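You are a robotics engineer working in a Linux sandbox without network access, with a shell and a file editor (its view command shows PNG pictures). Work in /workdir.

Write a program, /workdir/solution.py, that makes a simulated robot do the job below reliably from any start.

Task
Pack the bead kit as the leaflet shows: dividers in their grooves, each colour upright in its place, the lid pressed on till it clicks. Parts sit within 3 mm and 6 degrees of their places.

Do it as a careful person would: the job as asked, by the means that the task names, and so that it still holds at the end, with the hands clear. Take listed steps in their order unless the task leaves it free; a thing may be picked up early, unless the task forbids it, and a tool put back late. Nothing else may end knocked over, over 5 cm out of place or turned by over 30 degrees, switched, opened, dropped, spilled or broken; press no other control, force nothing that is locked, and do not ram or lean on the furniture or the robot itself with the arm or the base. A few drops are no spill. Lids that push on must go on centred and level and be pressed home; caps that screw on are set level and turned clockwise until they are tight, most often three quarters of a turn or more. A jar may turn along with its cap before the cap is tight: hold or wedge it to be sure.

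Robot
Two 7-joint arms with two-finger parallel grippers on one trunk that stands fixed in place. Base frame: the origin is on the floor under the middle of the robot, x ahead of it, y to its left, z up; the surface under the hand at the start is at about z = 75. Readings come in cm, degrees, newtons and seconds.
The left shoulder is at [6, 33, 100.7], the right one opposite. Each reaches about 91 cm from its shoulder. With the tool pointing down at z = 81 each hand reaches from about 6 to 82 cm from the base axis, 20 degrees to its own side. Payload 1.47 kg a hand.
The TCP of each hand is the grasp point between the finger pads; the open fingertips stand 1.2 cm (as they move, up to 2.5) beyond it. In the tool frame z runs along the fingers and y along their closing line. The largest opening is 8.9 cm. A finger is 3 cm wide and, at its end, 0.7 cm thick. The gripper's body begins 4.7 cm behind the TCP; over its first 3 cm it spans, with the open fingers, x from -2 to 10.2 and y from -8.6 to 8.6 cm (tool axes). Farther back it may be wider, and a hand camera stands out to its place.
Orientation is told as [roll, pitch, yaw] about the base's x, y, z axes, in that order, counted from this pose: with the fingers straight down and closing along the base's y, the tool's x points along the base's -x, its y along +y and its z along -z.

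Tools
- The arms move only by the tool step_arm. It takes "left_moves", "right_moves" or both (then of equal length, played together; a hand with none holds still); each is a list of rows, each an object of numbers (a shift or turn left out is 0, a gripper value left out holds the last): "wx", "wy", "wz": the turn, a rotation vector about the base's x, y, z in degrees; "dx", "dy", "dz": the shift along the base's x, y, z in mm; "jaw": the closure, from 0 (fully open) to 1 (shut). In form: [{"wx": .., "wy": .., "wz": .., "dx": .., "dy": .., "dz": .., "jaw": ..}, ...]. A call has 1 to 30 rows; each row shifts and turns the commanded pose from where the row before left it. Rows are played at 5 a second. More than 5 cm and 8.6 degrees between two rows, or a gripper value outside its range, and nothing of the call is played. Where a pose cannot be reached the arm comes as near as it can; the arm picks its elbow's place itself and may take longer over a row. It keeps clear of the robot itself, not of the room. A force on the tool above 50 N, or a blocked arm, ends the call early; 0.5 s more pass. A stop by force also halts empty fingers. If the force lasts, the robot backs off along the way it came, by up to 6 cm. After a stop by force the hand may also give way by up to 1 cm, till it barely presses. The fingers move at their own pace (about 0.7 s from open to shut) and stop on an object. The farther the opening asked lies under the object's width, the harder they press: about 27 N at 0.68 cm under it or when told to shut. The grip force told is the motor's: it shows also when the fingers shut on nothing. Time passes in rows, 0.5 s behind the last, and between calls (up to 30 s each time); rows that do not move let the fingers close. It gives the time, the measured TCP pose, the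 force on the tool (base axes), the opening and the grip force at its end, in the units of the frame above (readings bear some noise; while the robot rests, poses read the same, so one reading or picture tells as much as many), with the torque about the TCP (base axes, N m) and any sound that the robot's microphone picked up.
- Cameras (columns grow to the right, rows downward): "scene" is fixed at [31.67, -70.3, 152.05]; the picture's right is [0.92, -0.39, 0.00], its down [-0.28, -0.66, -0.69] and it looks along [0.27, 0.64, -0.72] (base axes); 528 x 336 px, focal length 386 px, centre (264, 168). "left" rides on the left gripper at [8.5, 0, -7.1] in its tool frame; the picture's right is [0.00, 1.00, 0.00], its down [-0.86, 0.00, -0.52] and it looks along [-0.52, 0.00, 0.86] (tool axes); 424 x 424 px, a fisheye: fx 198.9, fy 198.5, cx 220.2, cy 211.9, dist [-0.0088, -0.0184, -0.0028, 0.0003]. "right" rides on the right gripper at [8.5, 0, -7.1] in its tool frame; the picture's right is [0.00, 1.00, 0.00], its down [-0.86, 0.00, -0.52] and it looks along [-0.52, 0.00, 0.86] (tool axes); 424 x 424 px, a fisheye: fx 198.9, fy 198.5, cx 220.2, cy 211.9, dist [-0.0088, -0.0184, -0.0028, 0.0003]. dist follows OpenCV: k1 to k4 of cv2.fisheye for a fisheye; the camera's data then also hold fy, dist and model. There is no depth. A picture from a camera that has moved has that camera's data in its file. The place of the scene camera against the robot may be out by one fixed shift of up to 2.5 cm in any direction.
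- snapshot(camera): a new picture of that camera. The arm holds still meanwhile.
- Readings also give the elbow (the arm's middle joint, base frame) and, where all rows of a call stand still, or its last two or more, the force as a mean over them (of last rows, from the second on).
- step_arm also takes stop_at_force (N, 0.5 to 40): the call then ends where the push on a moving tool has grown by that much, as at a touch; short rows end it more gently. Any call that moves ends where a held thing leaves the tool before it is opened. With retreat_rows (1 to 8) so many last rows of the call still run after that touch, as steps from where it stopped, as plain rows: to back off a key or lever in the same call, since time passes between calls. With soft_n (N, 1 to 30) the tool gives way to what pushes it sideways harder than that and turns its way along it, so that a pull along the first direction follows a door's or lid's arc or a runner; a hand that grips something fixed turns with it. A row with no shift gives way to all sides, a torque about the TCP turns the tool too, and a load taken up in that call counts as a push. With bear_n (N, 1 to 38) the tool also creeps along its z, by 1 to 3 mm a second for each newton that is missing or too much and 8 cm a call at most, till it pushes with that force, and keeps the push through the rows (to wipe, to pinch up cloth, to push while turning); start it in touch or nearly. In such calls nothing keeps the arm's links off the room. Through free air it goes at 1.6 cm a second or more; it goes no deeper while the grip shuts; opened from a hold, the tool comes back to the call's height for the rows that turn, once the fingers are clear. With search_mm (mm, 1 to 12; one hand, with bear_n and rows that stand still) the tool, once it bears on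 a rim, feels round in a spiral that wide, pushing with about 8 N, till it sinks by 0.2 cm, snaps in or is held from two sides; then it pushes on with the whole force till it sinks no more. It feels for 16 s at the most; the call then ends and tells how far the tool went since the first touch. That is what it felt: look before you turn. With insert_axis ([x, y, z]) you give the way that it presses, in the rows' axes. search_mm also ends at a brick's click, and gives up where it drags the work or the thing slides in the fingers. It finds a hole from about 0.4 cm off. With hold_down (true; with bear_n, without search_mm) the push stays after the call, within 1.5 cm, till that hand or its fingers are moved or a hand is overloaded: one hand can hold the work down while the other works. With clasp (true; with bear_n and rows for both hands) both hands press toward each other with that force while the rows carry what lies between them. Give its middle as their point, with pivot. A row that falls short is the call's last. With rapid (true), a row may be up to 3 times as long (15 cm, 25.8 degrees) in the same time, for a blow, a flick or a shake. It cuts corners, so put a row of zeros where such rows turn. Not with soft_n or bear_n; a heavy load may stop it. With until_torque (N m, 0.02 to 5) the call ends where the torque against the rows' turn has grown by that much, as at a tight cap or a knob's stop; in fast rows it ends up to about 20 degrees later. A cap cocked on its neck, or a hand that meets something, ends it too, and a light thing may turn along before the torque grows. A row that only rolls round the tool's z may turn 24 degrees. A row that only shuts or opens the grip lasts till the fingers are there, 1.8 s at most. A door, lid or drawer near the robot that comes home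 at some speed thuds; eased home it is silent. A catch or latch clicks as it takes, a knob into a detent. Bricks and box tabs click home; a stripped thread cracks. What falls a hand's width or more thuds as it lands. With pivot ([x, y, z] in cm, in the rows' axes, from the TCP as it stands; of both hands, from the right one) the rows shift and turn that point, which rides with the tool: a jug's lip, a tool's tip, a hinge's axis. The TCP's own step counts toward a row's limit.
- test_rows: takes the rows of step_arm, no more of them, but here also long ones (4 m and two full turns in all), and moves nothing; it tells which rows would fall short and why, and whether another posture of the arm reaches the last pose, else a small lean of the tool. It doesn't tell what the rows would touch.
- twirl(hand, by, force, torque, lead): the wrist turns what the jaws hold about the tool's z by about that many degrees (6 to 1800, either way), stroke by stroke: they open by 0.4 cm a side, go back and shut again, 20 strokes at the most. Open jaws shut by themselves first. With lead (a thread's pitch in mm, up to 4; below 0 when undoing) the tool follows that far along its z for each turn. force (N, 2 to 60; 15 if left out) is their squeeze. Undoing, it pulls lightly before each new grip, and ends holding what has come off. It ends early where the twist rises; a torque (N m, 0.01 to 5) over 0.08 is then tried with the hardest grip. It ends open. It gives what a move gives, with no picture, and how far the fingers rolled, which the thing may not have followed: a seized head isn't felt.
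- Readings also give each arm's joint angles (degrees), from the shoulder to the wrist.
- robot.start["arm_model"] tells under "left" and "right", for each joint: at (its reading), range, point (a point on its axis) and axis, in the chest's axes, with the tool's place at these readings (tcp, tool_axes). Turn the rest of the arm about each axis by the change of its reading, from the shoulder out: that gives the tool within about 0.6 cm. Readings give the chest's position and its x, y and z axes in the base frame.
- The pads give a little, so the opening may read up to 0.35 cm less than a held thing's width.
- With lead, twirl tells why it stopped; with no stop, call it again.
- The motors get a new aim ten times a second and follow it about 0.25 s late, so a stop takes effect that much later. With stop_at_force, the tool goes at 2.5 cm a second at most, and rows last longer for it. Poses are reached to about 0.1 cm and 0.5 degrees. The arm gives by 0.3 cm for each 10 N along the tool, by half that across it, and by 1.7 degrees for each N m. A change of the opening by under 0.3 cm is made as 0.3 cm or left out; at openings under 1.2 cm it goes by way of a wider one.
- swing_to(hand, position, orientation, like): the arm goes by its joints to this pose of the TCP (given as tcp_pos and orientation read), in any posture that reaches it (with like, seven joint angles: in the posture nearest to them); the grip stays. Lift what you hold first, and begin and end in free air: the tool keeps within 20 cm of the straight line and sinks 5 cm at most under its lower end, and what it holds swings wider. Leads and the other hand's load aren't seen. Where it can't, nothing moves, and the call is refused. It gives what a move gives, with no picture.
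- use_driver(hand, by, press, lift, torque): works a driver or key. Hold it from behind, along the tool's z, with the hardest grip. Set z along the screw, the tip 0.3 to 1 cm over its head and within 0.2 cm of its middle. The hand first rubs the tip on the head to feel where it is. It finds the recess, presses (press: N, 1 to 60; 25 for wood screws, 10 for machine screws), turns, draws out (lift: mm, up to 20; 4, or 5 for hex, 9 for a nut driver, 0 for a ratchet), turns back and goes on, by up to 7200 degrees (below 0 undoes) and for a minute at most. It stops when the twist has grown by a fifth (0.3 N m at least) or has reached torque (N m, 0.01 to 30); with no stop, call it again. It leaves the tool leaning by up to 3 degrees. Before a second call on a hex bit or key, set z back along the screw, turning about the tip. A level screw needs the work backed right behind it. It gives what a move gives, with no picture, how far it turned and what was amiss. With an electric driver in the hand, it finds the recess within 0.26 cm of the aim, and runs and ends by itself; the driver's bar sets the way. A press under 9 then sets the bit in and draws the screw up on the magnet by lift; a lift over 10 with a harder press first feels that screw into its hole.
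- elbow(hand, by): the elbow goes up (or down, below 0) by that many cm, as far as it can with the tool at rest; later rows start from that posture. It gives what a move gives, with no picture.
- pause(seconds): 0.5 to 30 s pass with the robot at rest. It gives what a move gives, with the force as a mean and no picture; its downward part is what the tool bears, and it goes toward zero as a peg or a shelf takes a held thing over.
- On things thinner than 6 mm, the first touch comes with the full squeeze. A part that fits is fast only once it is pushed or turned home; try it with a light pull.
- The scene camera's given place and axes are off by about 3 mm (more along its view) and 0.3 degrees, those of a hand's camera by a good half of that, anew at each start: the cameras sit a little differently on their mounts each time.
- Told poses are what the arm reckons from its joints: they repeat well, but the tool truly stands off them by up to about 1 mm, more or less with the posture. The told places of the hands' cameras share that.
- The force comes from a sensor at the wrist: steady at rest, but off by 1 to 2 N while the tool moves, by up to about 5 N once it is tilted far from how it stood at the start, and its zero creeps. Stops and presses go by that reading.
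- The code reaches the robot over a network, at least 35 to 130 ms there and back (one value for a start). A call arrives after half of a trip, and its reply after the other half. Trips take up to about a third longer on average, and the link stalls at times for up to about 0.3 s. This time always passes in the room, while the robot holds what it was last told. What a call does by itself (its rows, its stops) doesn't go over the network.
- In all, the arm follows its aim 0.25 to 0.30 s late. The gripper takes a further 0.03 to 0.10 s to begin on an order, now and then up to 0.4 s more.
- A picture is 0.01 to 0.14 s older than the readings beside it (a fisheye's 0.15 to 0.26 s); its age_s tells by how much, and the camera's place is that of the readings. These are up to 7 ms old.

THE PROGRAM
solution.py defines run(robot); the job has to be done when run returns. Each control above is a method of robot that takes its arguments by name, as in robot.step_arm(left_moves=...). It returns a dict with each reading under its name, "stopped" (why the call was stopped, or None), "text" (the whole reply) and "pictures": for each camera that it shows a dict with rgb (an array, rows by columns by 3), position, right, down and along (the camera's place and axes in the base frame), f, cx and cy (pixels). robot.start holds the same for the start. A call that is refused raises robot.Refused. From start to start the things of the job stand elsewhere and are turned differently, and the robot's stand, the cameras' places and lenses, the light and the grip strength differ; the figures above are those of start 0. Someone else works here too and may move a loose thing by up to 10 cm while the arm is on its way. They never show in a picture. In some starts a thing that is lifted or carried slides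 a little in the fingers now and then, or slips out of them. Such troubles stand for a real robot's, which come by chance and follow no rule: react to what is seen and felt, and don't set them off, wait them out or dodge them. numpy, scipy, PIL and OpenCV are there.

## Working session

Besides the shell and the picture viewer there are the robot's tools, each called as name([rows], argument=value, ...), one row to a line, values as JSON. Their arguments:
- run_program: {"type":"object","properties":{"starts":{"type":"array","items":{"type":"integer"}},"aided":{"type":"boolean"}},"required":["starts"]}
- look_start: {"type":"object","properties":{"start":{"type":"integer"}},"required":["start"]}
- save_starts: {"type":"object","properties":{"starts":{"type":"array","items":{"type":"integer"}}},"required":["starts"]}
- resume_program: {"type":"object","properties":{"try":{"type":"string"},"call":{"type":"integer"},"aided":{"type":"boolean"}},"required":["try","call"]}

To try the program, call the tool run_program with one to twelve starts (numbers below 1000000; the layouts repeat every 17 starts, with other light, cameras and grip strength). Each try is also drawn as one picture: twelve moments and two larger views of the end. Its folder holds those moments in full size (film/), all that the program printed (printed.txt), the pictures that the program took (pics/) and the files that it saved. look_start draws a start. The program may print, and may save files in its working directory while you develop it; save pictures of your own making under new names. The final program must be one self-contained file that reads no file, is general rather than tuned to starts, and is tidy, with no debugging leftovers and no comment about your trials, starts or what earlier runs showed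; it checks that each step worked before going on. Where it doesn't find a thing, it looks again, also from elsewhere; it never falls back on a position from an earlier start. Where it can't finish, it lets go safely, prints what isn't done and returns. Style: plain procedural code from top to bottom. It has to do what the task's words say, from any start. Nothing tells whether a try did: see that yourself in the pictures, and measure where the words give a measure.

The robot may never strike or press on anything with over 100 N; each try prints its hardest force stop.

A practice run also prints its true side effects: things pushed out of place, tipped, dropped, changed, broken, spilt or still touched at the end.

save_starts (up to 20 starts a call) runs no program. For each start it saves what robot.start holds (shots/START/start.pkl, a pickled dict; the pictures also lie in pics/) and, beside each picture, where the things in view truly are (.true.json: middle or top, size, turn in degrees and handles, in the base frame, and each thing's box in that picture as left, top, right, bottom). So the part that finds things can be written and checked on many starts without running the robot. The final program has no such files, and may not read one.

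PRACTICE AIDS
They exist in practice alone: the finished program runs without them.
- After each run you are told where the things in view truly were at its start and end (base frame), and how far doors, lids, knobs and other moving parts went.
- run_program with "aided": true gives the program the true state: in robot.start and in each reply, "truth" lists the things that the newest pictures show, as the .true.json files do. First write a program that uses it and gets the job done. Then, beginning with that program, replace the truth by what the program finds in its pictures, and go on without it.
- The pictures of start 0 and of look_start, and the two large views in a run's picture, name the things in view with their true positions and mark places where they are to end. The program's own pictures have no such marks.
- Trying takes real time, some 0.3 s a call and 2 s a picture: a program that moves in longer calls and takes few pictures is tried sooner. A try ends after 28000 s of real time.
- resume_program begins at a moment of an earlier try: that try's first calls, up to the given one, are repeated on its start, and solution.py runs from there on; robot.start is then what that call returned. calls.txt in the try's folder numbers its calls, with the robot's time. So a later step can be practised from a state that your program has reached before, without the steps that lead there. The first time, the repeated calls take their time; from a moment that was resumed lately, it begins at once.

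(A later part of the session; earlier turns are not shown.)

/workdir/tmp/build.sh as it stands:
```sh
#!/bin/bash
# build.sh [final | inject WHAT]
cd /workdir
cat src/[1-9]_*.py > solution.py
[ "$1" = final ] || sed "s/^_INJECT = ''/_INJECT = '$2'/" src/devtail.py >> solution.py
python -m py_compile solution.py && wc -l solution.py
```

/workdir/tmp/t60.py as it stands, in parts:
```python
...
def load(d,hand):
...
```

View /workdir/tmp/a.png

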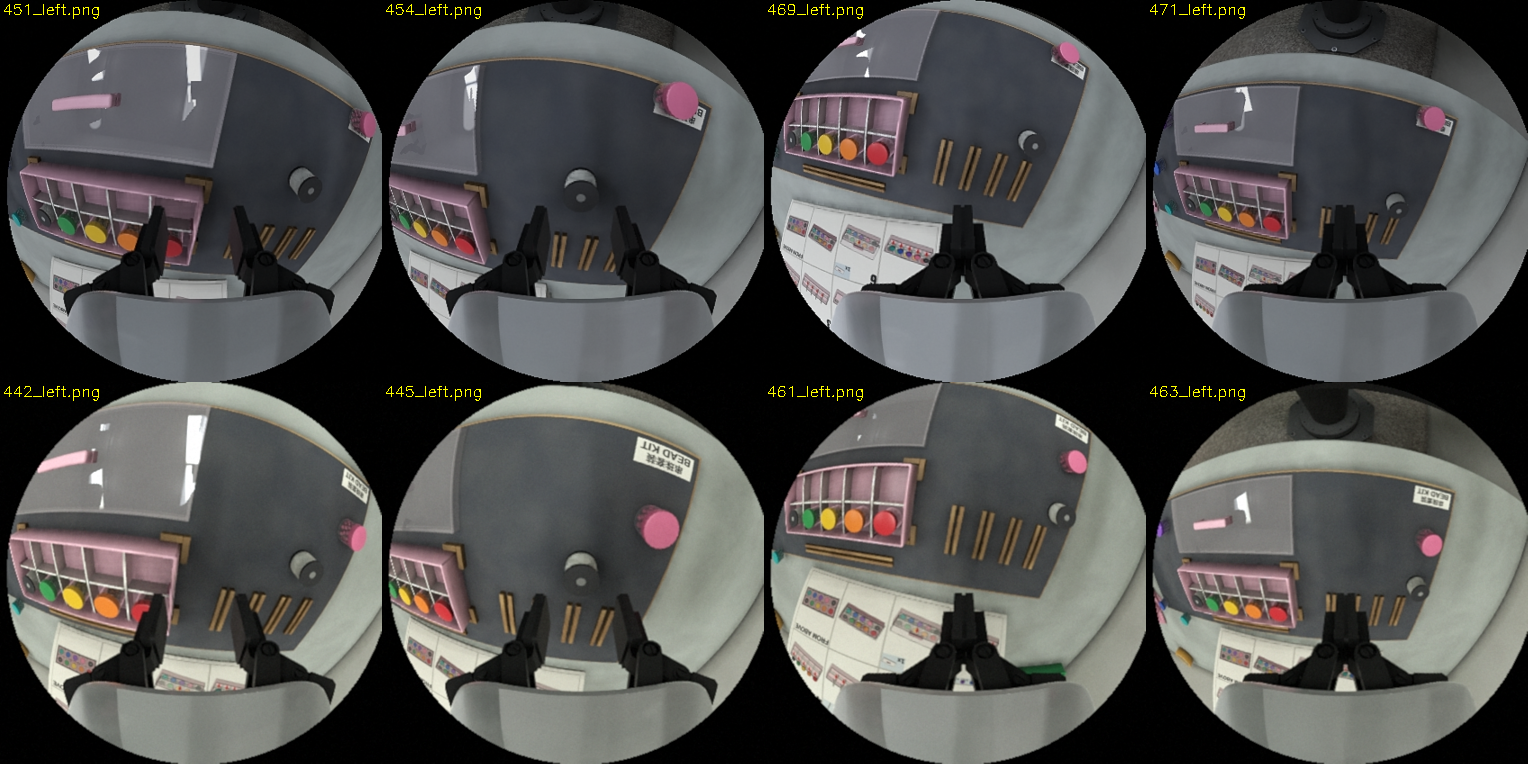

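```bash
cd /workdir && python - <<'E'
import json,glob,difflib
def seq(d):
    L=[l.split() for l in open(d+'/calls.txt')]
    fs=sorted(glob.glob(d+'/pics/*.json'))[3:]
    snaps=[i for i,l in enumerate(L) if l[3]=='snapshot']
    out=[];prev=0
    for i,f in zip(snaps,fs):
        j=json.load(open(f)); out.append((i+1,i-prev,float(L[i][1])-float(L[prev][1]),f.split('/')[-1][:-5],tuple(round(x) for x in j['position']))); prev=i
    return out
a=seq('runs/051_start134'); b=seq('runs/052_start134')
key=lambda s:(s[1],s[3].split('_')[1])
for op,i1,i2,j1,j2 in difflib.SequenceMatcher(None,[key(s) for s in a],[key(s) for s in b],autojunk=False).get_opcodes():
    if op!='equal':
        print(op,'OLD',' | '.join('%d n%d %.0fs %s %s'%s for s in a[i1:i2]))
        print('     NEW',' | '.join('%d n%d %.0fs %s %s'%s for s in b[j1:j2]))
E
tail -32 runs/052_start134/log.txt | cut -c1-190; tail -24 runs/052_start134/calls.txt | tr '\n' ';'
```

```text
replace OLD 42 n7 12s 050_right (47, -2, 97)
     NEW 39 n4 8s 047_right (48, -2, 97)
delete OLD 234 n3 5s 272_left (53, 10, 93) | 236 n2 2s 274_left (46, 3, 100) | 238 n2 2s 276_left (55, 17, 100) | 240 n2 2s 278_left (41, 17, 100) | 242 n2 2s 280_left (47, 30, 100) | 244 n2 4s 282_left (73, 26, 100) | 247 n3 7s 285_right (46, -3, 100) | 252 n5 6s 291_right (55, -17, 100) | 254 n2 2s 293_right (41, -17, 100) | 256 n2 2s 295_right (47, -30, 100) | 258 n2 4s 297_right (73, -26, 100) | 260 n2 35s 300_right (42, -11, 93) | 263 n3 3s 303_right (38, -22, 92) | 280 n17 26s 321_left (43, -4, 93) | 285 n5 8s 326_left (41, -15, 92)
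     NEW 
delete OLD 312 n8 10s 354_left (53, 10, 93)
     NEW 
delete OLD 413 n8 11s 460_right (53, 0, 93)
     NEW 
delete OLD 474 n8 10s 523_right (53, -10, 93) | 482 n8 10s 531_right (53, -10, 93)
     NEW 
replace OLD 566 n3 3s 618_right (34, -17, 92)
     NEW 480 n6 7s 528_right (34, -17, 92)
insert OLD 
     NEW 507 n8 10s 556_right (48, 0, 93)
delete OLD 676 n8 10s 731_right (48, 10, 93)
     NEW 
replace OLD 685 n5 9s 740_right (46, 9, 91)
     NEW 597 n3 5s 649_left (46, -8, 91)
>> pick_lid (left, [45.85  0.06 77.62  0.  ])
   852 l [45.78, 0.13, 84.97] [0.0, -0.2, 89.9] F [0.4, 0.1, 0.2] op 3.97 ey 25.18 j3 8.8 j7 -47.9   
   854 l [45.75, 0.1, 84.29] [0.0, -0.1, 89.8] F [0.7, -0.1, 0.5] op 3.97 ey 25.09 j3 8.8 j7 -47.9   
  snap 100 left
  = find_lid  -> [45.85 -0.44 77.62  0.  ] 
  = fit_outline  -> ([45.89  0.16 79.8   0.49], 0.96) 
  = fit_outline  -> ([45.9  -0.05 77.62 -0.04], 0.97) 
  = fit_lid  -> [45.9  -0.05 77.62 -0.04] 
   855 l [45.99, -0.07, 83.21] [0.0, -0.1, 89.8] F [0.7, 0.1, 0.2] op 3.97 ey 24.68 j3 8.7 j7 -47.6   
   856 l [45.85, -0.08, 82.82] [0.0, -0.1, 90.3] F [0.6, 0.0, 0.2] op 3.97 ey 24.6 j3 8.6 j7 -47.0   
   857 l [45.88, 0.01, 82.38] [-0.1, 0.4, 89.8] F [0.4, 0.2, 0.3] op 3.97 ey 24.61 j3 8.8 j7 -47.9   
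   859 l [45.93, -0.03, 80.61] [0.0, 0.3, 89.8] F [0.5, 0.1, 0.1] op 3.97 ey 23.8 j3 6.4 j7 -48.4   
   860 l [45.91, -0.03, 80.61] [0.0, 0.3, 89.8] F [0.2, 0.1, 0.8] op 1.2 ey 23.8 j3 6.4 j7 -48.4   
   862 l [45.85, 0.01, 86.09] [0.1, 0.3, 89.8] F [0.7, 0.1, -1.1] op 1.2 ey 25.32 j3 7.2 j7 -49.0   
   864 l [59.07, 0.07, 86.1] [0.0, 0.3, 89.8] F [0.6, 0.0, -1.0] op 1.2 ey 22.61 j3 5.2 j7 -56.5   
>> feel_in (left, [59.05  0.04 83.12  0.    0.   90.11], 1.60, 0.60)
   866 l [59.0, 0.04, 85.5] [0.0, 0.3, 90.3] F [0.5, 0.2, -1.0] op 1.2 ey 22.51 j3 5.2 j7 -55.9   
   866 l [59.08, 0.08, 85.07] [0.1, -0.2, 90.3] F [0.6, 0.2, -0.8] op 1.2 ey 22.41 j3 5.0 j7 -55.7   
   868 l [59.06, 0.06, 84.73] [0.1, -0.2, 89.8] F [0.5, 0.0, -0.7] op 1.2 ey 22.31 j3 5.1 j7 -56.1   
   870 l [59.06, -0.04, 83.21] [0.1, 0.0, 89.8] F [0.5, 0.0, 0.3] op 1.2 ey 22.22 j3 5.2 j7 -56.1  TOUCH 
   871 l [59.07, -0.04, 83.21] [0.1, 0.0, 89.8] F [0.4, -0.1, 0.1] op 3.0 ey 22.22 j3 5.2 j7 -56.1   
>> lid_is_level (left)
   872 l [59.01, 0.01, 86.26] [0.1, 0.0, 89.8] F [0.6, 0.0, 0.1] op 3.0 ey 22.61 j3 5.5 j7 -56.2   
   873 l [58.98, 0.09, 86.24] [0.1, 0.0, 90.3] F [0.4, 0.1, 0.0] op 0.0 ey 22.61 j3 5.4 j7 -55.8   
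   875 l [59.0, 0.07, 84.77] [0.1, 0.0, 90.3] F [0.7, -0.2, 0.8] op 0.0 ey 22.49 j3 5.4 j7 -55.7  TOUCH 
>> press_lid (left)
   878 l [59.11, 0.02, 84.75] [-0.1, 0.0, 90.4] F [-4.3, 3.4, 12.1] op 0.0 ey 22.4 j3 5.4 j7 -55.5   
   880 l [59.14, -0.01, 84.73] [-0.3, 0.1, 90.5] F [-7.0, 4.9, 20.2] op 0.0 ey 22.4 j3 5.4 j7 -55.4   
   882 l [59.09, -0.01, 84.62] [-0.3, 0.1, 90.5] F [-10.4, 6.8, 26.2] op 0.0 ey 22.4 j3 5.4 j7 -55.4   ['heard: snap']
   884 l [59.03, 0.08, 88.08] [0.0, -0.1, 90.5] F [0.6, 0.0, -0.3] op 0.0 ey 22.9 j3 5.9 j7 -55.5   
   885 l [58.96, 0.1, 89.98] [0.0, -0.1, 90.0] F [0.4, 0.1, -0.2] op 0.0 ey 23.1 j3 6.1 j7 -56.0   
   888 l [58.01, 34.91, 93.94] [-0.2, 0.1, 59.7] F [0.4, -0.4, 0.1] op 0.0 ey 33.49 j3 0.8 j7 -122.4   
595 852.2 s step_arm;596 853.5 s step_arm;597 853.6 s snapshot;598 855.0 s step_arm;599 856.0 s step_arm;600 857.0 s step_arm;601 858.6 s step_arm;602 860.0 s step_arm;603 861.8 s step_arm;604 864.5 s step_arm;605 865.5 s step_arm;606 866.5 s step_arm;607 867.6 s step_arm;608 869.6 s step_arm;609 870.9 s step_arm;610 871.9 s step_arm;611 873.1 s step_arm;612 875.1 s step_arm;613 877.5 s step_arm;614 879.9 s step_arm;615 882.4 s step_arm;616 883.8 s step_arm;617 884.8 s step_arm;618 887.9 s step_arm;
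```

```bash
cd /workdir && cat > solution.py <<'E'
def run(robot):
    def show(r):
        print([l for l in r['text'].split('\n') if not l.startswith(('left', 'right', 'chest'))], r['right_tcp_pos'], r['right_wrist_force'])
    show(robot.start)
    for force in (12, 20, 26):
        r = robot.step_arm(right_moves=[{'dx': 0}] * 9, bear_n=force)
        show(r)
        if 'snap' in r['text']: break
    show(robot.step_arm(right_moves=[{'dz': 12}] * 3))
E
```

```text
(no output)
```

resume_program(try="051_start134", call=700, aided=true)

```text
start 134: the program ran to its end; ended at 1042 s after 4 calls; force stops 1, the hardest at 50 N; side effects: none; picture: runs/053_start134/film.png
truly, at the start (base frame, cm): long divider middle [68.5, 0.0, 77.2], turned -90.0 degrees; short divider middle [62.0, 18.5, 77.2], turned 0.0 degrees; short divider middle [62.0, 22.5, 77.2], turned 0.0 degrees; short divider middle [62.0, 26.5, 77.2], turned 0.0 degrees; short divider middle [62.0, 30.5, 77.2], turned 0.0 degrees; pony bead pack middle [43.5, -24.7, 77.7], turned 130.0 degrees; pony bead pack middle [37.8, 26.3, 77.0], turned 66.0 degrees; pony bead pack middle [62.7, -15.9, 77.7], turned -172.0 degrees; pony bead pack middle [58.6, 37.7, 76.5], turned 79.0 degrees; elastic cord reel middle [59.9, -23.5, 77.7], turned -72.0 degrees; elastic cord reel middle [37.8, 17.3, 77.0], turned -140.0 degrees; pony bead pack middle [48.8, 19.5, 77.7], turned 38.0 degrees; pony bead pack middle [42.8, -19.0, 77.7], turned 17.0 degrees; pony bead pack middle [54.6, -34.3, 77.7], turned 45.0 degrees; pony bead pack middle [74.0, -26.2, 76.5], turned 106.0 degrees; bead kit lid middle [45.8, 0.0, 78.0], turned -90.0 degrees
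truly, at the end (base frame, cm): long divider middle [59.1, 0.1, 77.6], turned -90.0 degrees; short divider middle [59.1, 7.4, 77.6], turned 0.0 degrees; short divider middle [59.1, 2.5, 77.6], turned 0.0 degrees; short divider middle [59.1, -2.4, 77.6], turned 0.0 degrees; short divider middle [59.1, -7.3, 77.6], turned 0.0 degrees; pony bead pack middle [61.5, 10.0, 78.1], turned 172.0 degrees; pony bead pack middle [61.6, 5.0, 78.1], turned 125.0 degrees; pony bead pack middle [61.5, 0.0, 78.1], turned -102.0 degrees; pony bead pack middle [61.6, -4.8, 78.1], turned 38.0 degrees; elastic cord reel middle [61.6, -9.7, 78.1], turned -54.0 degrees; elastic cord reel middle [56.6, 9.9, 78.1], turned -101.0 degrees; pony bead pack middle [56.5, 5.0, 78.1], turned 18.0 degrees; pony bead pack middle [56.7, 0.1, 78.1], turned 27.0 degrees; pony bead pack middle [56.7, -4.9, 78.1], turned 85.0 degrees; pony bead pack middle [56.5, -9.7, 78.1], turned 136.0 degrees; bead kit lid middle [59.1, 0.0, 80.4], turned -90.0 degrees
['time_s: 1033.3', 'stops so far: 1, the hardest at 50 N', "stopped in row 7 (right hand): the force on the tool changed by as much as was asked; the commanded pose now lies on the row's line, as far along as the tool got"] [58.88, -0.06, 84.72] [0.2, 0.0, 0.1]
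['time_s: 1035.8', 'stops so far: 1, the hardest at 50 N'] [58.93, 0.03, 84.69] [-2.9, -1.7, 10.8]
['time_s: 1038.2', 'stops so far: 1, the hardest at 50 N'] [58.99, 0.07, 84.67] [-7.5, -5.1, 20.9]
['time_s: 1040.6', 'heard: snap', 'stops so far: 1, the hardest at 50 N'] [58.97, 0.06, 84.59] [-10.1, -7.0, 25.7]
['time_s: 1041.9', 'stops so far: 1, the hardest at 50 N'] [58.91, -0.06, 86.43] [1.0, -0.3, 0.1]
```

```bash
cd /workdir && cat > solution.py <<'E'
def run(robot):
    r = robot.start
    print([l for l in r['text'].split('\n') if not l.startswith(('left', 'right', 'chest'))])
    for h in ('left', 'right'):
        print(h, [r.get(h + k) for k in ('_tcp_pos', '_orientation', '_wrist_force', '_opening', '_elbow', '_joint angles')])
E
python - <<'E'
L=[l.split() for l in open('/workdir/runs/051_start134/calls.txt')]
print([(l[0],l[3]) for l in L if l[3] not in ('step_arm','snapshot')])
E
```

```text
[('5', 'swing_to'), ('6', 'pause'), ('11', 'pause'), ('18', 'pause'), ('21', 'pause'), ('24', 'pause'), ('37', 'swing_to'), ('38', 'pause'), ('41', 'pause'), ('48', 'pause'), ('51', 'pause'), ('54', 'pause'), ('67', 'swing_to'), ('68', 'pause'), ('249', 'swing_to'), ('250', 'pause'), ('282', 'swing_to'), ('283', 'pause')]
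```

resume_program(try="051_start134", call=259, aided=true)

```text
start 134: the program ran to its end; ended at 452 s after 0 calls; force stops 0; side effects: none; picture: runs/054_start134/film.png
truly, at the start (base frame, cm): long divider middle [68.5, 0.0, 77.2], turned -90.0 degrees; short divider middle [62.0, 18.5, 77.2], turned 0.0 degrees; short divider middle [62.0, 22.5, 77.2], turned 0.0 degrees; short divider middle [62.0, 26.5, 77.2], turned 0.0 degrees; short divider middle [62.0, 30.5, 77.2], turned 0.0 degrees; pony bead pack middle [43.5, -24.7, 77.7], turned 130.0 degrees; pony bead pack middle [37.8, 26.3, 77.0], turned 66.0 degrees; pony bead pack middle [62.7, -15.9, 77.7], turned -172.0 degrees; pony bead pack middle [58.6, 37.7, 76.5], turned 79.0 degrees; elastic cord reel middle [59.9, -23.5, 77.7], turned -72.0 degrees; elastic cord reel middle [37.8, 17.3, 77.0], turned -140.0 degrees; pony bead pack middle [48.8, 19.5, 77.7], turned 38.0 degrees; pony bead pack middle [42.8, -19.0, 77.7], turned 17.0 degrees; pony bead pack middle [54.6, -34.3, 77.7], turned 45.0 degrees; pony bead pack middle [74.0, -26.2, 76.5], turned 106.0 degrees; bead kit lid middle [45.8, 0.0, 78.0], turned -90.0 degrees
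truly, at the end (base frame, cm): long divider middle [59.0, 0.1, 77.6], turned -90.0 degrees; short divider middle [58.9, 7.4, 77.6], turned 0.0 degrees; short divider middle [58.9, 2.5, 77.6], turned 0.0 degrees; short divider middle [59.0, -2.4, 77.6], turned 0.0 degrees; short divider middle [59.0, -7.3, 77.6], turned 0.0 degrees; pony bead pack middle [46.3, -25.6, 77.7], turned 159.0 degrees; pony bead pack middle [37.8, 26.3, 77.0], turned 65.0 degrees; pony bead pack middle [62.7, -15.9, 77.7], turned -172.0 degrees; pony bead pack middle [58.6, 37.7, 76.5], turned 79.0 degrees; elastic cord reel middle [59.9, -23.5, 77.7], turned -72.0 degrees; elastic cord reel middle [37.8, 17.3, 77.0], turned -140.0 degrees; pony bead pack middle [48.8, 19.5, 77.7], turned 38.0 degrees; pony bead pack middle [42.8, -19.0, 77.7], turned 17.0 degrees; pony bead pack middle [54.6, -34.3, 77.7], turned 45.0 degrees; pony bead pack middle [74.0, -26.2, 76.5], turned 106.0 degrees; bead kit lid middle [45.8, 0.0, 78.0], turned -90.0 degrees
['time_s: 452.2']
left [[57.9, 35.02, 93.93], [0.1, -0.2, 59.8], [0.0, 0.1, 0.2], 0.0, [16.61, 35.0, 128.4], [-20.1, 11.4, 19.3, 108.3, -4.5, 61.0, -119.2]]
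right [[50.33, -14.21, 85.91], [-0.1, -0.1, -19.9], [0.9, -0.5, -0.2], 4.6, [15.79, -29.6, 128.6], [15.2, 10.3, 8.1, 123.4, -2.1, 46.4, -135.6]]
```

resume_program(try="051_start134", call=283, aided=true)

```text
start 134: the program ran to its end; ended at 486 s after 0 calls; force stops 0; side effects: none; picture: runs/055_start134/film.png
truly, at the start (base frame, cm): long divider middle [68.5, 0.0, 77.2], turned -90.0 degrees; short divider middle [62.0, 18.5, 77.2], turned 0.0 degrees; short divider middle [62.0, 22.5, 77.2], turned 0.0 degrees; short divider middle [62.0, 26.5, 77.2], turned 0.0 degrees; short divider middle [62.0, 30.5, 77.2], turned 0.0 degrees; pony bead pack middle [43.5, -24.7, 77.7], turned 130.0 degrees; pony bead pack middle [37.8, 26.3, 77.0], turned 66.0 degrees; pony bead pack middle [62.7, -15.9, 77.7], turned -172.0 degrees; pony bead pack middle [58.6, 37.7, 76.5], turned 79.0 degrees; elastic cord reel middle [59.9, -23.5, 77.7], turned -72.0 degrees; elastic cord reel middle [37.8, 17.3, 77.0], turned -140.0 degrees; pony bead pack middle [48.8, 19.5, 77.7], turned 38.0 degrees; pony bead pack middle [42.8, -19.0, 77.7], turned 17.0 degrees; pony bead pack middle [54.6, -34.3, 77.7], turned 45.0 degrees; pony bead pack middle [74.0, -26.2, 76.5], turned 106.0 degrees; bead kit lid middle [45.8, 0.0, 78.0], turned -90.0 degrees
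truly, at the end (base frame, cm): long divider middle [59.0, 0.1, 77.6], turned -90.0 degrees; short divider middle [58.9, 7.4, 77.6], turned 0.0 degrees; short divider middle [59.0, -2.4, 77.6], turned 0.0 degrees; short divider middle [59.0, -7.3, 77.6], turned 0.0 degrees; pony bead pack middle [49.0, -17.0, 77.7], turned 164.0 degrees; pony bead pack middle [37.8, 26.3, 77.0], turned 65.0 degrees; pony bead pack middle [62.7, -15.9, 77.7], turned -172.0 degrees; pony bead pack middle [58.6, 37.7, 76.5], turned 79.0 degrees; elastic cord reel middle [59.9, -23.5, 77.7], turned -72.0 degrees; elastic cord reel middle [37.8, 17.3, 77.0], turned -140.0 degrees; pony bead pack middle [48.8, 19.5, 77.7], turned 38.0 degrees; pony bead pack middle [42.8, -19.0, 77.7], turned 17.0 degrees; pony bead pack middle [54.6, -34.3, 77.7], turned 45.0 degrees; pony bead pack middle [74.0, -26.2, 76.5], turned 106.0 degrees; bead kit lid middle [45.8, 0.0, 78.0], turned -90.0 degrees; bead kit case middle [58.9, 0.1, 78.0], turned -90.0 degrees
['time_s: 486.5']
left [[50.96, 8.0, 91.97], [0.0, 0.1, -10.0], [0.2, 0.0, 0.2], 4.6, [15.61, 28.0, 128.4], [25.6, 11.1, 3.7, 111.3, -0.8, 57.7, -160.3]]
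right [[58.04, -35.06, 93.89], [0.4, 0.1, -59.7], [1.0, -0.4, -0.3], 4.77, [16.69, -33.2, 128.5], [0.6, 10.9, -3.3, 108.4, 1.0, 60.5, -123.3]]
```

```bash
cd /workdir; sed -n 259,312p runs/051_start134/calls.txt | tr '\n' ';'
```

```text
259 452.2 s step_arm;260 452.3 s snapshot;261 454.1 s step_arm;262 455.4 s step_arm;263 455.5 s snapshot;264 457.2 s step_arm;265 458.4 s step_arm;266 459.9 s step_arm;267 461.0 s step_arm;268 462.0 s step_arm;269 463.8 s step_arm;270 465.0 s step_arm;271 466.3 s step_arm;272 467.9 s step_arm;273 469.1 s step_arm;274 471.4 s step_arm;275 472.6 s step_arm;276 474.1 s step_arm;277 475.4 s step_arm;278 477.7 s step_arm;279 481.5 s step_arm;280 481.6 s snapshot;281 483.8 s step_arm;282 485.4 s swing_to;283 486.5 s pause;284 489.3 s step_arm;285 489.4 s snapshot;286 491.1 s step_arm;287 492.4 s step_arm;288 493.9 s step_arm;289 494.9 s step_arm;290 495.9 s step_arm;291 497.7 s step_arm;292 499.7 s step_arm;293 500.9 s step_arm;294 504.6 s step_arm;295 504.6 s snapshot;296 505.7 s step_arm;297 506.8 s step_arm;298 507.8 s step_arm;299 508.8 s step_arm;300 510.4 s step_arm;301 511.6 s step_arm;302 513.0 s step_arm;303 514.2 s step_arm;304 514.3 s snapshot;305 516.2 s step_arm;306 517.4 s step_arm;307 519.5 s step_arm;308 520.7 s step_arm;309 522.2 s step_arm;310 523.2 s step_arm;311 524.4 s step_arm;312 524.5 s snapshot;
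```

resume_program(try="051_start134", call=350, aided=true)

```text
start 134: the program ran to its end; ended at 577 s after 0 calls; force stops 0; side effects: none; picture: runs/056_start134/film.png
truly, at the start (base frame, cm): long divider middle [68.5, 0.0, 77.2], turned -90.0 degrees; short divider middle [62.0, 18.5, 77.2], turned 0.0 degrees; short divider middle [62.0, 22.5, 77.2], turned 0.0 degrees; short divider middle [62.0, 26.5, 77.2], turned 0.0 degrees; short divider middle [62.0, 30.5, 77.2], turned 0.0 degrees; pony bead pack middle [43.5, -24.7, 77.7], turned 130.0 degrees; pony bead pack middle [37.8, 26.3, 77.0], turned 66.0 degrees; pony bead pack middle [62.7, -15.9, 77.7], turned -172.0 degrees; pony bead pack middle [58.6, 37.7, 76.5], turned 79.0 degrees; elastic cord reel middle [59.9, -23.5, 77.7], turned -72.0 degrees; elastic cord reel middle [37.8, 17.3, 77.0], turned -140.0 degrees; pony bead pack middle [48.8, 19.5, 77.7], turned 38.0 degrees; pony bead pack middle [42.8, -19.0, 77.7], turned 17.0 degrees; pony bead pack middle [54.6, -34.3, 77.7], turned 45.0 degrees; pony bead pack middle [74.0, -26.2, 76.5], turned 106.0 degrees; bead kit lid middle [45.8, 0.0, 78.0], turned -90.0 degrees
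truly, at the end (base frame, cm): long divider middle [59.0, 0.1, 77.6], turned -90.0 degrees; short divider middle [58.9, 7.4, 77.6], turned 0.0 degrees; short divider middle [58.9, 2.5, 77.6], turned 0.0 degrees; short divider middle [59.0, -2.4, 77.6], turned 0.0 degrees; short divider middle [59.0, -7.2, 77.6], turned 0.0 degrees; pony bead pack middle [61.4, 9.9, 78.1], turned 173.0 degrees; pony bead pack middle [42.8, 24.0, 77.7], turned 144.0 degrees; pony bead pack middle [62.7, -15.9, 77.7], turned -172.0 degrees; pony bead pack middle [58.6, 37.7, 76.5], turned 79.0 degrees; elastic cord reel middle [59.9, -23.5, 77.7], turned -72.0 degrees; elastic cord reel middle [37.8, 17.3, 77.0], turned -140.0 degrees; pony bead pack middle [48.8, 19.5, 77.7], turned 38.0 degrees; pony bead pack middle [42.8, -19.0, 77.7], turned 17.0 degrees; pony bead pack middle [54.6, -34.3, 77.7], turned 45.0 degrees; pony bead pack middle [74.0, -26.2, 76.5], turned 106.0 degrees; bead kit lid middle [45.8, 0.0, 78.0], turned -90.0 degrees
['time_s: 576.9']
left [[42.77, 24.09, 80.75], [-0.2, 0.0, 20.0], [0.1, 0.3, 0.4], 4.56, [11.0, 31.8, 130.01], [15.6, -0.2, -2.0, 147.5, 0.2, 32.7, -146.7]]
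right [[58.04, -35.08, 93.9], [0.4, 0.1, -59.7], [0.6, -0.4, -0.2], 4.77, [16.72, -33.19, 128.5], [0.6, 10.9, -3.2, 108.4, 1.0, 60.5, -123.3]]
```

resume_program(try="051_start134", call=483, aided=true)

```text
start 134: the program ran to its end; ended at 752 s after 0 calls; force stops 0; side effects: none; picture: runs/057_start134/film.png
truly, at the start (base frame, cm): long divider middle [68.5, 0.0, 77.2], turned -90.0 degrees; short divider middle [62.0, 18.5, 77.2], turned 0.0 degrees; short divider middle [62.0, 22.5, 77.2], turned 0.0 degrees; short divider middle [62.0, 26.5, 77.2], turned 0.0 degrees; short divider middle [62.0, 30.5, 77.2], turned 0.0 degrees; pony bead pack middle [43.5, -24.7, 77.7], turned 130.0 degrees; pony bead pack middle [37.8, 26.3, 77.0], turned 66.0 degrees; pony bead pack middle [62.7, -15.9, 77.7], turned -172.0 degrees; pony bead pack middle [58.6, 37.7, 76.5], turned 79.0 degrees; elastic cord reel middle [59.9, -23.5, 77.7], turned -72.0 degrees; elastic cord reel middle [37.8, 17.3, 77.0], turned -140.0 degrees; pony bead pack middle [48.8, 19.5, 77.7], turned 38.0 degrees; pony bead pack middle [42.8, -19.0, 77.7], turned 17.0 degrees; pony bead pack middle [54.6, -34.3, 77.7], turned 45.0 degrees; pony bead pack middle [74.0, -26.2, 76.5], turned 106.0 degrees; bead kit lid middle [45.8, 0.0, 78.0], turned -90.0 degrees
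truly, at the end (base frame, cm): long divider middle [59.0, -0.1, 77.6], turned -90.0 degrees; short divider middle [59.0, 7.3, 77.6], turned 0.0 degrees; short divider middle [58.9, 2.4, 77.6], turned 0.0 degrees; short divider middle [59.0, -2.5, 77.6], turned 0.0 degrees; short divider middle [59.0, -7.4, 77.6], turned 0.0 degrees; pony bead pack middle [61.4, 9.9, 78.1], turned 172.0 degrees; pony bead pack middle [61.5, 4.9, 78.1], turned 124.0 degrees; pony bead pack middle [61.4, -0.1, 78.1], turned -102.0 degrees; pony bead pack middle [61.4, -4.9, 78.1], turned 38.0 degrees; elastic cord reel middle [61.5, -9.8, 78.1], turned -54.0 degrees; elastic cord reel middle [37.8, 17.3, 77.0], turned -141.0 degrees; pony bead pack middle [48.8, 19.5, 77.7], turned 38.0 degrees; pony bead pack middle [42.8, -19.0, 77.7], turned 17.0 degrees; pony bead pack middle [54.6, -34.3, 77.7], turned 45.0 degrees; pony bead pack middle [74.0, -26.2, 76.5], turned 106.0 degrees; bead kit lid middle [45.8, 0.0, 78.0], turned -90.0 degrees
['time_s: 751.7']
left [[58.04, 34.99, 94.0], [-0.3, 0.0, 59.7], [0.6, 0.4, 0.3], 5.56, [16.6, 33.0, 128.51], [2.1, 10.8, -4.6, 108.3, 1.1, 60.7, -123.3]]
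right [[61.39, -9.87, 87.77], [-0.1, -0.1, 0.0], [0.6, -0.3, -0.7], 5.52, [25.22, -29.39, 123.1], [4.9, 31.6, 22.3, 91.2, -13.4, 59.9, -149.0]]
```

resume_program(try="051_start134", call=565, aided=true)

```text
start 134: the program ran to its end; ended at 861 s after 0 calls; force stops 0; side effects: none; picture: runs/058_start134/film.png
truly, at the start (base frame, cm): long divider middle [68.5, 0.0, 77.2], turned -90.0 degrees; short divider middle [62.0, 18.5, 77.2], turned 0.0 degrees; short divider middle [62.0, 22.5, 77.2], turned 0.0 degrees; short divider middle [62.0, 26.5, 77.2], turned 0.0 degrees; short divider middle [62.0, 30.5, 77.2], turned 0.0 degrees; pony bead pack middle [43.5, -24.7, 77.7], turned 130.0 degrees; pony bead pack middle [37.8, 26.3, 77.0], turned 66.0 degrees; pony bead pack middle [62.7, -15.9, 77.7], turned -172.0 degrees; pony bead pack middle [58.6, 37.7, 76.5], turned 79.0 degrees; elastic cord reel middle [59.9, -23.5, 77.7], turned -72.0 degrees; elastic cord reel middle [37.8, 17.3, 77.0], turned -140.0 degrees; pony bead pack middle [48.8, 19.5, 77.7], turned 38.0 degrees; pony bead pack middle [42.8, -19.0, 77.7], turned 17.0 degrees; pony bead pack middle [54.6, -34.3, 77.7], turned 45.0 degrees; pony bead pack middle [74.0, -26.2, 76.5], turned 106.0 degrees; bead kit lid middle [45.8, 0.0, 78.0], turned -90.0 degrees
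truly, at the end (base frame, cm): long divider middle [59.0, 0.0, 77.6], turned -90.0 degrees; short divider middle [59.0, 7.4, 77.6], turned 0.0 degrees; short divider middle [58.9, 2.5, 77.6], turned 0.0 degrees; short divider middle [59.0, -2.4, 77.6], turned 0.0 degrees; short divider middle [59.0, -7.3, 77.6], turned 0.0 degrees; pony bead pack middle [61.4, 9.9, 78.1], turned 172.0 degrees; pony bead pack middle [61.5, 5.0, 78.1], turned 124.0 degrees; pony bead pack middle [61.3, 0.0, 78.1], turned -102.0 degrees; pony bead pack middle [61.4, -4.8, 78.1], turned 38.0 degrees; elastic cord reel middle [61.5, -9.7, 78.1], turned -54.0 degrees; elastic cord reel middle [56.5, 10.0, 78.1], turned -101.0 degrees; pony bead pack middle [56.4, 5.0, 78.1], turned 18.0 degrees; pony bead pack middle [42.8, -19.0, 77.7], turned 17.0 degrees; pony bead pack middle [54.6, -34.3, 77.7], turned 45.0 degrees; pony bead pack middle [74.0, -26.2, 76.5], turned 106.0 degrees; bead kit lid middle [45.8, 0.0, 78.0], turned -90.0 degrees
['time_s: 861.1']
left [[57.9, 35.03, 93.86], [0.1, -0.2, 60.2], [0.7, 0.1, -0.1], 5.52, [16.71, 33.1, 128.5], [1.7, 10.8, -4.2, 108.4, 0.7, 60.8, -122.5]]
right [[42.59, -18.93, 84.66], [-0.5, 0.1, -10.4], [0.7, -0.2, 0.0], 4.6, [8.99, -31.1, 130.3], [-0.2, -3.7, 21.4, 142.7, 1.4, 41.1, -149.5]]
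```

```bash
cd /workdir; grep -n "^>> put_round\|^>> set_aside\|^>> grasp_round" runs/052_start134/log.txt | cut -c1-140; python - <<'E'
import json,glob
d='/workdir/runs/051_start134'
L=[l.split() for l in open(d+'/calls.txt')]
fs=sorted(glob.glob(d+'/pics/*.json'))[3:]
snaps=[i for i,l in enumerate(L) if l[3]=='snapshot']
print(' | '.join('%d %s %s'%(i+1,f.split('/')[-1][:-5],[round(x) for x in json.load(open(f))['position']]) for i,f in zip(snaps,fs) if 283<i<680))
E
```

```text
299:>> put_round (0)
323:>> grasp_round (right, {kind=red centre=[ 43.29 -24.65  77.7 ] tilt=0 yaw=19.33 gain=17.20 quality=0.93})
334:>> set_aside (right, {kind=red centre=[ 43.29 -24.65  77.7 ] tilt=0 yaw=19.33 gain=17.20 quality=0.93}, {'right', 'left'})
353:>> grasp_round (left, {kind=red centre=[ 48.91 -16.91  77.7 ] tilt=0 yaw=20.04 gain=18.96 quality=0.94 laid=True})
397:>> put_round (1)
408:>> grasp_round (left, {kind=orange centre=[37.7  26.74 76.93] tilt=28 yaw=221.85 gain=18.49 quality=0.92})
420:>> set_aside (left, {kind=orange centre=[37.7  26.74 76.93] tilt=28 yaw=221.85 gain=18.49 quality=0.92}, {'left'})
438:>> grasp_round (left, {kind=orange centre=[42.98 23.66 77.7 ] tilt=0 yaw=8.99 gain=19.70 quality=0.94 laid=True})
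484:>> put_round (2)
497:>> grasp_round (right, {kind=yellow centre=[ 62.52 -15.79  77.7 ] tilt=0 yaw=16.26 gain=15.06 quality=0.85})
541:>> put_round (3)
554:>> grasp_round (left, {kind=green centre=[58.56 37.66 76.5 ] tilt=0 yaw=-3.94 gain=17.45 quality=0.93})
586:>> put_round (4)
599:>> grasp_round (right, {kind=reel centre=[ 59.78 -23.52  77.7 ] tilt=0 yaw=21.57 gain=12.26 quality=1.53})
633:>> put_round (5)
646:>> grasp_round (left, {kind=reel centre=[37.66 17.36 77.09] tilt=28 yaw=196.36 gain=18.73 quality=0.70})
658:>> set_aside (left, {kind=reel centre=[37.66 17.36 77.09] tilt=28 yaw=196.36 gain=18.73 quality=0.70}, {'left'})
676:>> grasp_round (left, {kind=reel centre=[43.14 24.06 77.7 ] tilt=0 yaw=18.27 gain=11.59 quality=1.40 laid=True})
707:>> put_round (6)
718:>> grasp_round (left, {kind=pink centre=[48.75 19.5  77.7 ] tilt=0 yaw=23.33 gain=20.34 quality=0.92})
763:>> put_round (7)
779:>> grasp_round (right, {kind=purple centre=[ 42.65 -18.96  77.7 ] tilt=0 yaw=5.40 gain=19.40 quality=0.91})
823:>> put_round (8)
834:>> grasp_round (right, {kind=blue centre=[ 54.41 -34.13  77.7 ] tilt=0 yaw=22.38 gain=19.25 quality=0.93})
879:>> put_round (9)
890:>> grasp_round (right, {kind=teal centre=[ 73.89 -26.15  76.5 ] tilt=0 yaw=15.95 gain=13.35 quality=0.90})
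285 326_left [41, -15, 92] | 295 337_left [53, 10, 93] | 304 346_left [53, 10, 93] | 312 354_left [53, 10, 93] | 320 363_left [53, 10, 93] | 322 365_left [35, 12, 93] | 325 368_left [30, 23, 91] | 342 386_left [39, 10, 93] | 344 388_left [35, 21, 92] | 354 398_left [53, 5, 93] | 363 408_left [53, 5, 93] | 371 416_left [53, 5, 93] | 375 420_right [48, -12, 93] | 378 423_right [60, -8, 92] | 388 434_right [53, 0, 92] | 397 443_right [53, 0, 93] | 405 451_right [53, 0, 93] | 413 460_right [53, 0, 93] | 417 464_left [60, 23, 93] | 420 467_left [52, 32, 91] | 431 478_left [53, -5, 93] | 440 488_left [53, -5, 93] | 444 492_right [56, -9, 93] | 447 495_right [52, -20, 92] | 457 505_right [53, -9, 92] | 466 515_right [53, -10, 93] | 474 523_right [53, -10, 93] | 482 531_right [53, -10, 93] | 486 535_left [31, 4, 93] | 489 538_left [29, 16, 91] | 506 556_left [39, 10, 93] | 508 558_left [35, 21, 92] | 518 568_left [48, 10, 92] | 527 578_left [48, 10, 93] | 529 580_left [45, 5, 93] | 532 583_left [41, 17, 92] | 542 593_left [48, 5, 93] | 551 602_left [48, 5, 93] | 559 611_left [48, 5, 93] | 563 615_right [36, -6, 93] | 566 618_right [34, -17, 92] | 576 628_right [48, 0, 92] | 585 637_right [48, 0, 93] | 587 639_right [56, -19, 93] | 590 642_right [48, -29, 92] | 600 653_right [48, -5, 92] | 609 662_right [48, -5, 93] | 617 670_right [48, -5, 93] | 619 672_right [60, -14, 93] | 622 675_right [66, -22, 91] | 633 687_right [48, -10, 92] | 642 696_right [48, -10, 93] | 650 704_right [48, -10, 93] | 652 706_right [48, -10, 93] | 654 708_right [53, -10, 93] | 656 710_right [53, -5, 93] | 658 712_right [48, -5, 93] | 660 714_right [48, 0, 93] | 662 716_right [53, 0, 93] | 664 718_right [53, 5, 93] | 666 720_right [48, 5, 93] | 668 722_right [48, 10, 93] | 676 731_right [48, 10, 93] | 680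 735_left [53, 10, 93]
```

resume_program(try="051_start134", call=586, aided=true)

```text
start 134: the program ran to its end; ended at 889 s after 0 calls; force stops 1, the hardest at 50 N; side effects: none; picture: runs/059_start134/film.png
truly, at the start (base frame, cm): long divider middle [68.5, 0.0, 77.2], turned -90.0 degrees; short divider middle [62.0, 18.5, 77.2], turned 0.0 degrees; short divider middle [62.0, 22.5, 77.2], turned 0.0 degrees; short divider middle [62.0, 26.5, 77.2], turned 0.0 degrees; short divider middle [62.0, 30.5, 77.2], turned 0.0 degrees; pony bead pack middle [43.5, -24.7, 77.7], turned 130.0 degrees; pony bead pack middle [37.8, 26.3, 77.0], turned 66.0 degrees; pony bead pack middle [62.7, -15.9, 77.7], turned -172.0 degrees; pony bead pack middle [58.6, 37.7, 76.5], turned 79.0 degrees; elastic cord reel middle [59.9, -23.5, 77.7], turned -72.0 degrees; elastic cord reel middle [37.8, 17.3, 77.0], turned -140.0 degrees; pony bead pack middle [48.8, 19.5, 77.7], turned 38.0 degrees; pony bead pack middle [42.8, -19.0, 77.7], turned 17.0 degrees; pony bead pack middle [54.6, -34.3, 77.7], turned 45.0 degrees; pony bead pack middle [74.0, -26.2, 76.5], turned 106.0 degrees; bead kit lid middle [45.8, 0.0, 78.0], turned -90.0 degrees
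truly, at the end (base frame, cm): long divider middle [59.0, 0.0, 77.6], turned -90.0 degrees; short divider middle [58.9, 7.3, 77.6], turned 0.0 degrees; short divider middle [59.0, -2.4, 77.6], turned 0.0 degrees; short divider middle [59.0, -7.3, 77.6], turned 0.0 degrees; pony bead pack middle [61.4, 9.9, 78.1], turned 172.0 degrees; pony bead pack middle [61.4, 5.0, 78.1], turned 124.0 degrees; pony bead pack middle [61.3, 0.0, 78.1], turned -102.0 degrees; pony bead pack middle [61.4, -4.8, 78.1], turned 38.0 degrees; elastic cord reel middle [61.5, -9.7, 78.1], turned -54.0 degrees; elastic cord reel middle [56.5, 10.0, 78.1], turned -101.0 degrees; pony bead pack middle [56.4, 4.9, 78.1], turned 18.0 degrees; pony bead pack middle [56.5, 0.0, 78.1], turned 27.0 degrees; pony bead pack middle [54.6, -34.3, 77.7], turned 45.0 degrees; pony bead pack middle [74.0, -26.2, 76.5], turned 106.0 degrees; bead kit lid middle [45.8, 0.0, 78.0], turned -90.0 degrees; bead kit case middle [58.9, 0.0, 78.0], turned -90.0 degrees
['time_s: 888.5', 'stops so far: 1, the hardest at 50 N']
left [[57.9, 35.02, 93.86], [0.1, -0.2, 60.2], [0.7, 0.1, 0.2], 5.52, [16.71, 33.1, 128.5], [1.7, 10.8, -4.1, 108.4, 0.7, 60.8, -122.5]]
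right [[62.09, -24.93, 85.91], [0.1, 0.1, -40.0], [0.6, -0.9, 0.0], 4.64, [23.19, -32.9, 125.0], [-3.9, 25.4, 13.8, 102.2, -7.2, 53.2, -127.1]]
```

resume_program(try="051_start134", call=649, aided=true)

```text
start 134: the program ran to its end; ended at 969 s after 0 calls; force stops 0; side effects: none; picture: runs/060_start134/film.png
truly, at the start (base frame, cm): long divider middle [68.5, 0.0, 77.2], turned -90.0 degrees; short divider middle [62.0, 18.5, 77.2], turned 0.0 degrees; short divider middle [62.0, 22.5, 77.2], turned 0.0 degrees; short divider middle [62.0, 26.5, 77.2], turned 0.0 degrees; short divider middle [62.0, 30.5, 77.2], turned 0.0 degrees; pony bead pack middle [43.5, -24.7, 77.7], turned 130.0 degrees; pony bead pack middle [37.8, 26.3, 77.0], turned 66.0 degrees; pony bead pack middle [62.7, -15.9, 77.7], turned -172.0 degrees; pony bead pack middle [58.6, 37.7, 76.5], turned 79.0 degrees; elastic cord reel middle [59.9, -23.5, 77.7], turned -72.0 degrees; elastic cord reel middle [37.8, 17.3, 77.0], turned -140.0 degrees; pony bead pack middle [48.8, 19.5, 77.7], turned 38.0 degrees; pony bead pack middle [42.8, -19.0, 77.7], turned 17.0 degrees; pony bead pack middle [54.6, -34.3, 77.7], turned 45.0 degrees; pony bead pack middle [74.0, -26.2, 76.5], turned 106.0 degrees; bead kit lid middle [45.8, 0.0, 78.0], turned -90.0 degrees
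truly, at the end (base frame, cm): long divider middle [59.0, 0.0, 77.6], turned -90.0 degrees; short divider middle [58.9, 7.3, 77.6], turned 0.0 degrees; short divider middle [58.9, 2.4, 77.6], turned 0.0 degrees; short divider middle [59.0, -2.5, 77.6], turned 0.0 degrees; short divider middle [59.0, -7.4, 77.6], turned 0.0 degrees; pony bead pack middle [61.4, 9.9, 78.1], turned 172.0 degrees; pony bead pack middle [61.4, 5.0, 78.1], turned 125.0 degrees; pony bead pack middle [61.3, -0.1, 78.1], turned -102.0 degrees; pony bead pack middle [61.4, -4.9, 78.1], turned 38.0 degrees; elastic cord reel middle [61.5, -9.8, 78.1], turned -54.0 degrees; elastic cord reel middle [56.5, 9.9, 78.1], turned -101.0 degrees; pony bead pack middle [56.4, 4.9, 78.1], turned 18.0 degrees; pony bead pack middle [56.5, 0.0, 78.1], turned 27.0 degrees; pony bead pack middle [56.5, -5.0, 78.1], turned 85.0 degrees; pony bead pack middle [56.4, -9.8, 78.1], turned 136.0 degrees; bead kit lid middle [45.8, 0.0, 78.0], turned -90.0 degrees
['time_s: 968.9', 'stops so far: 1, the hardest at 50 N']
left [[57.89, 35.03, 93.86], [0.1, -0.2, 60.2], [0.3, 0.0, 0.0], 5.52, [16.71, 33.1, 128.5], [1.7, 10.8, -4.1, 108.4, 0.7, 60.8, -122.5]]
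right [[56.36, -9.91, 85.84], [0.0, -0.1, -0.2], [0.7, -0.3, -0.6], 5.48, [22.39, -30.1, 125.3], [2.2, 24.7, 25.2, 105.6, -13.0, 52.4, -146.4]]
```

resume_program(try="051_start134", call=684, aided=true)

```text
start 134: the program ran to its end; ended at 1012 s after 0 calls; force stops 0; side effects: none; picture: runs/061_start134/film.png
truly, at the start (base frame, cm): long divider middle [68.5, 0.0, 77.2], turned -90.0 degrees; short divider middle [62.0, 18.5, 77.2], turned 0.0 degrees; short divider middle [62.0, 22.5, 77.2], turned 0.0 degrees; short divider middle [62.0, 26.5, 77.2], turned 0.0 degrees; short divider middle [62.0, 30.5, 77.2], turned 0.0 degrees; pony bead pack middle [43.5, -24.7, 77.7], turned 130.0 degrees; pony bead pack middle [37.8, 26.3, 77.0], turned 66.0 degrees; pony bead pack middle [62.7, -15.9, 77.7], turned -172.0 degrees; pony bead pack middle [58.6, 37.7, 76.5], turned 79.0 degrees; elastic cord reel middle [59.9, -23.5, 77.7], turned -72.0 degrees; elastic cord reel middle [37.8, 17.3, 77.0], turned -140.0 degrees; pony bead pack middle [48.8, 19.5, 77.7], turned 38.0 degrees; pony bead pack middle [42.8, -19.0, 77.7], turned 17.0 degrees; pony bead pack middle [54.6, -34.3, 77.7], turned 45.0 degrees; pony bead pack middle [74.0, -26.2, 76.5], turned 106.0 degrees; bead kit lid middle [45.8, 0.0, 78.0], turned -90.0 degrees
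truly, at the end (base frame, cm): long divider middle [59.0, 0.0, 77.6], turned -90.0 degrees; short divider middle [58.9, 7.3, 77.6], turned 0.0 degrees; short divider middle [58.9, 2.4, 77.6], turned 0.0 degrees; short divider middle [59.0, -2.5, 77.6], turned 0.0 degrees; short divider middle [59.0, -7.4, 77.6], turned 0.0 degrees; pony bead pack middle [61.4, 9.9, 78.1], turned 172.0 degrees; pony bead pack middle [61.4, 5.0, 78.1], turned 125.0 degrees; pony bead pack middle [61.3, -0.1, 78.1], turned -102.0 degrees; pony bead pack middle [61.4, -4.9, 78.1], turned 38.0 degrees; elastic cord reel middle [61.5, -9.8, 78.1], turned -54.0 degrees; elastic cord reel middle [56.4, 9.8, 78.1], turned -101.0 degrees; pony bead pack middle [56.4, 4.9, 78.1], turned 18.0 degrees; pony bead pack middle [56.5, 0.0, 78.1], turned 27.0 degrees; pony bead pack middle [56.5, -5.0, 78.1], turned 85.0 degrees; pony bead pack middle [56.4, -9.8, 78.1], turned 136.0 degrees; bead kit lid middle [45.8, 0.0, 78.0], turned -90.0 degrees
['time_s: 1011.6', 'stops so far: 1, the hardest at 50 N']
left [[57.89, 35.04, 93.87], [0.0, 0.0, 60.1], [0.4, -0.1, -0.1], 5.52, [16.71, 33.3, 128.5], [-1.3, 10.8, -1.1, 108.4, 0.2, 60.9, -122.3]]
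right [[45.62, -0.0, 84.03], [-0.1, 0.3, -90.2], [0.4, -0.3, -0.8], 3.99, [18.89, -26.7, 126.8], [17.9, 19.2, 23.1, 116.2, -9.8, 46.3, -43.2]]
```

```bash
cd /workdir; sed -n 563,650p runs/051_start134/calls.txt | awk '{printf "%s:%.1f%s ", $1, $2-p, ($4=="snapshot"?"S":""); p=$2}'
```

```text
563:858.0S 564:1.9 565:1.2 566:0.1S 567:1.7 568:1.3 569:1.5 570:1.0 571:1.0 572:1.8 573:1.5 574:1.2 575:3.2 576:0.1S 577:1.1 578:1.0 579:1.1 580:1.0 581:1.7 582:0.9 583:1.6 584:1.2 585:0.1S 586:3.3 587:0.1S 588:1.8 589:1.2 590:0.1S 591:1.9 592:1.2 593:1.5 594:1.0 595:1.1 596:1.8 597:1.6 598:1.2 599:3.7 600:0.1S 601:1.0 602:1.1 603:1.0 604:1.0 605:1.8 606:1.5 607:1.4 608:1.2 609:0.1S 610:1.3 611:1.3 612:2.0 613:1.2 614:2.2 615:1.1 616:1.2 617:0.1S 618:2.6 619:0.1S 620:1.6 621:1.3 622:0.1S 623:1.7 624:1.0 625:1.4 626:1.6 627:1.0 628:1.0 629:1.8 630:1.7 631:1.4 632:3.2 633:0.1S 634:1.1 635:1.0 636:1.0 637:1.1 638:1.4 639:1.2 640:1.4 641:1.3 642:0.1S 643:1.9 644:1.2 645:2.0 646:1.2 647:1.8 648:1.0 649:1.3 650:0.1S 
```

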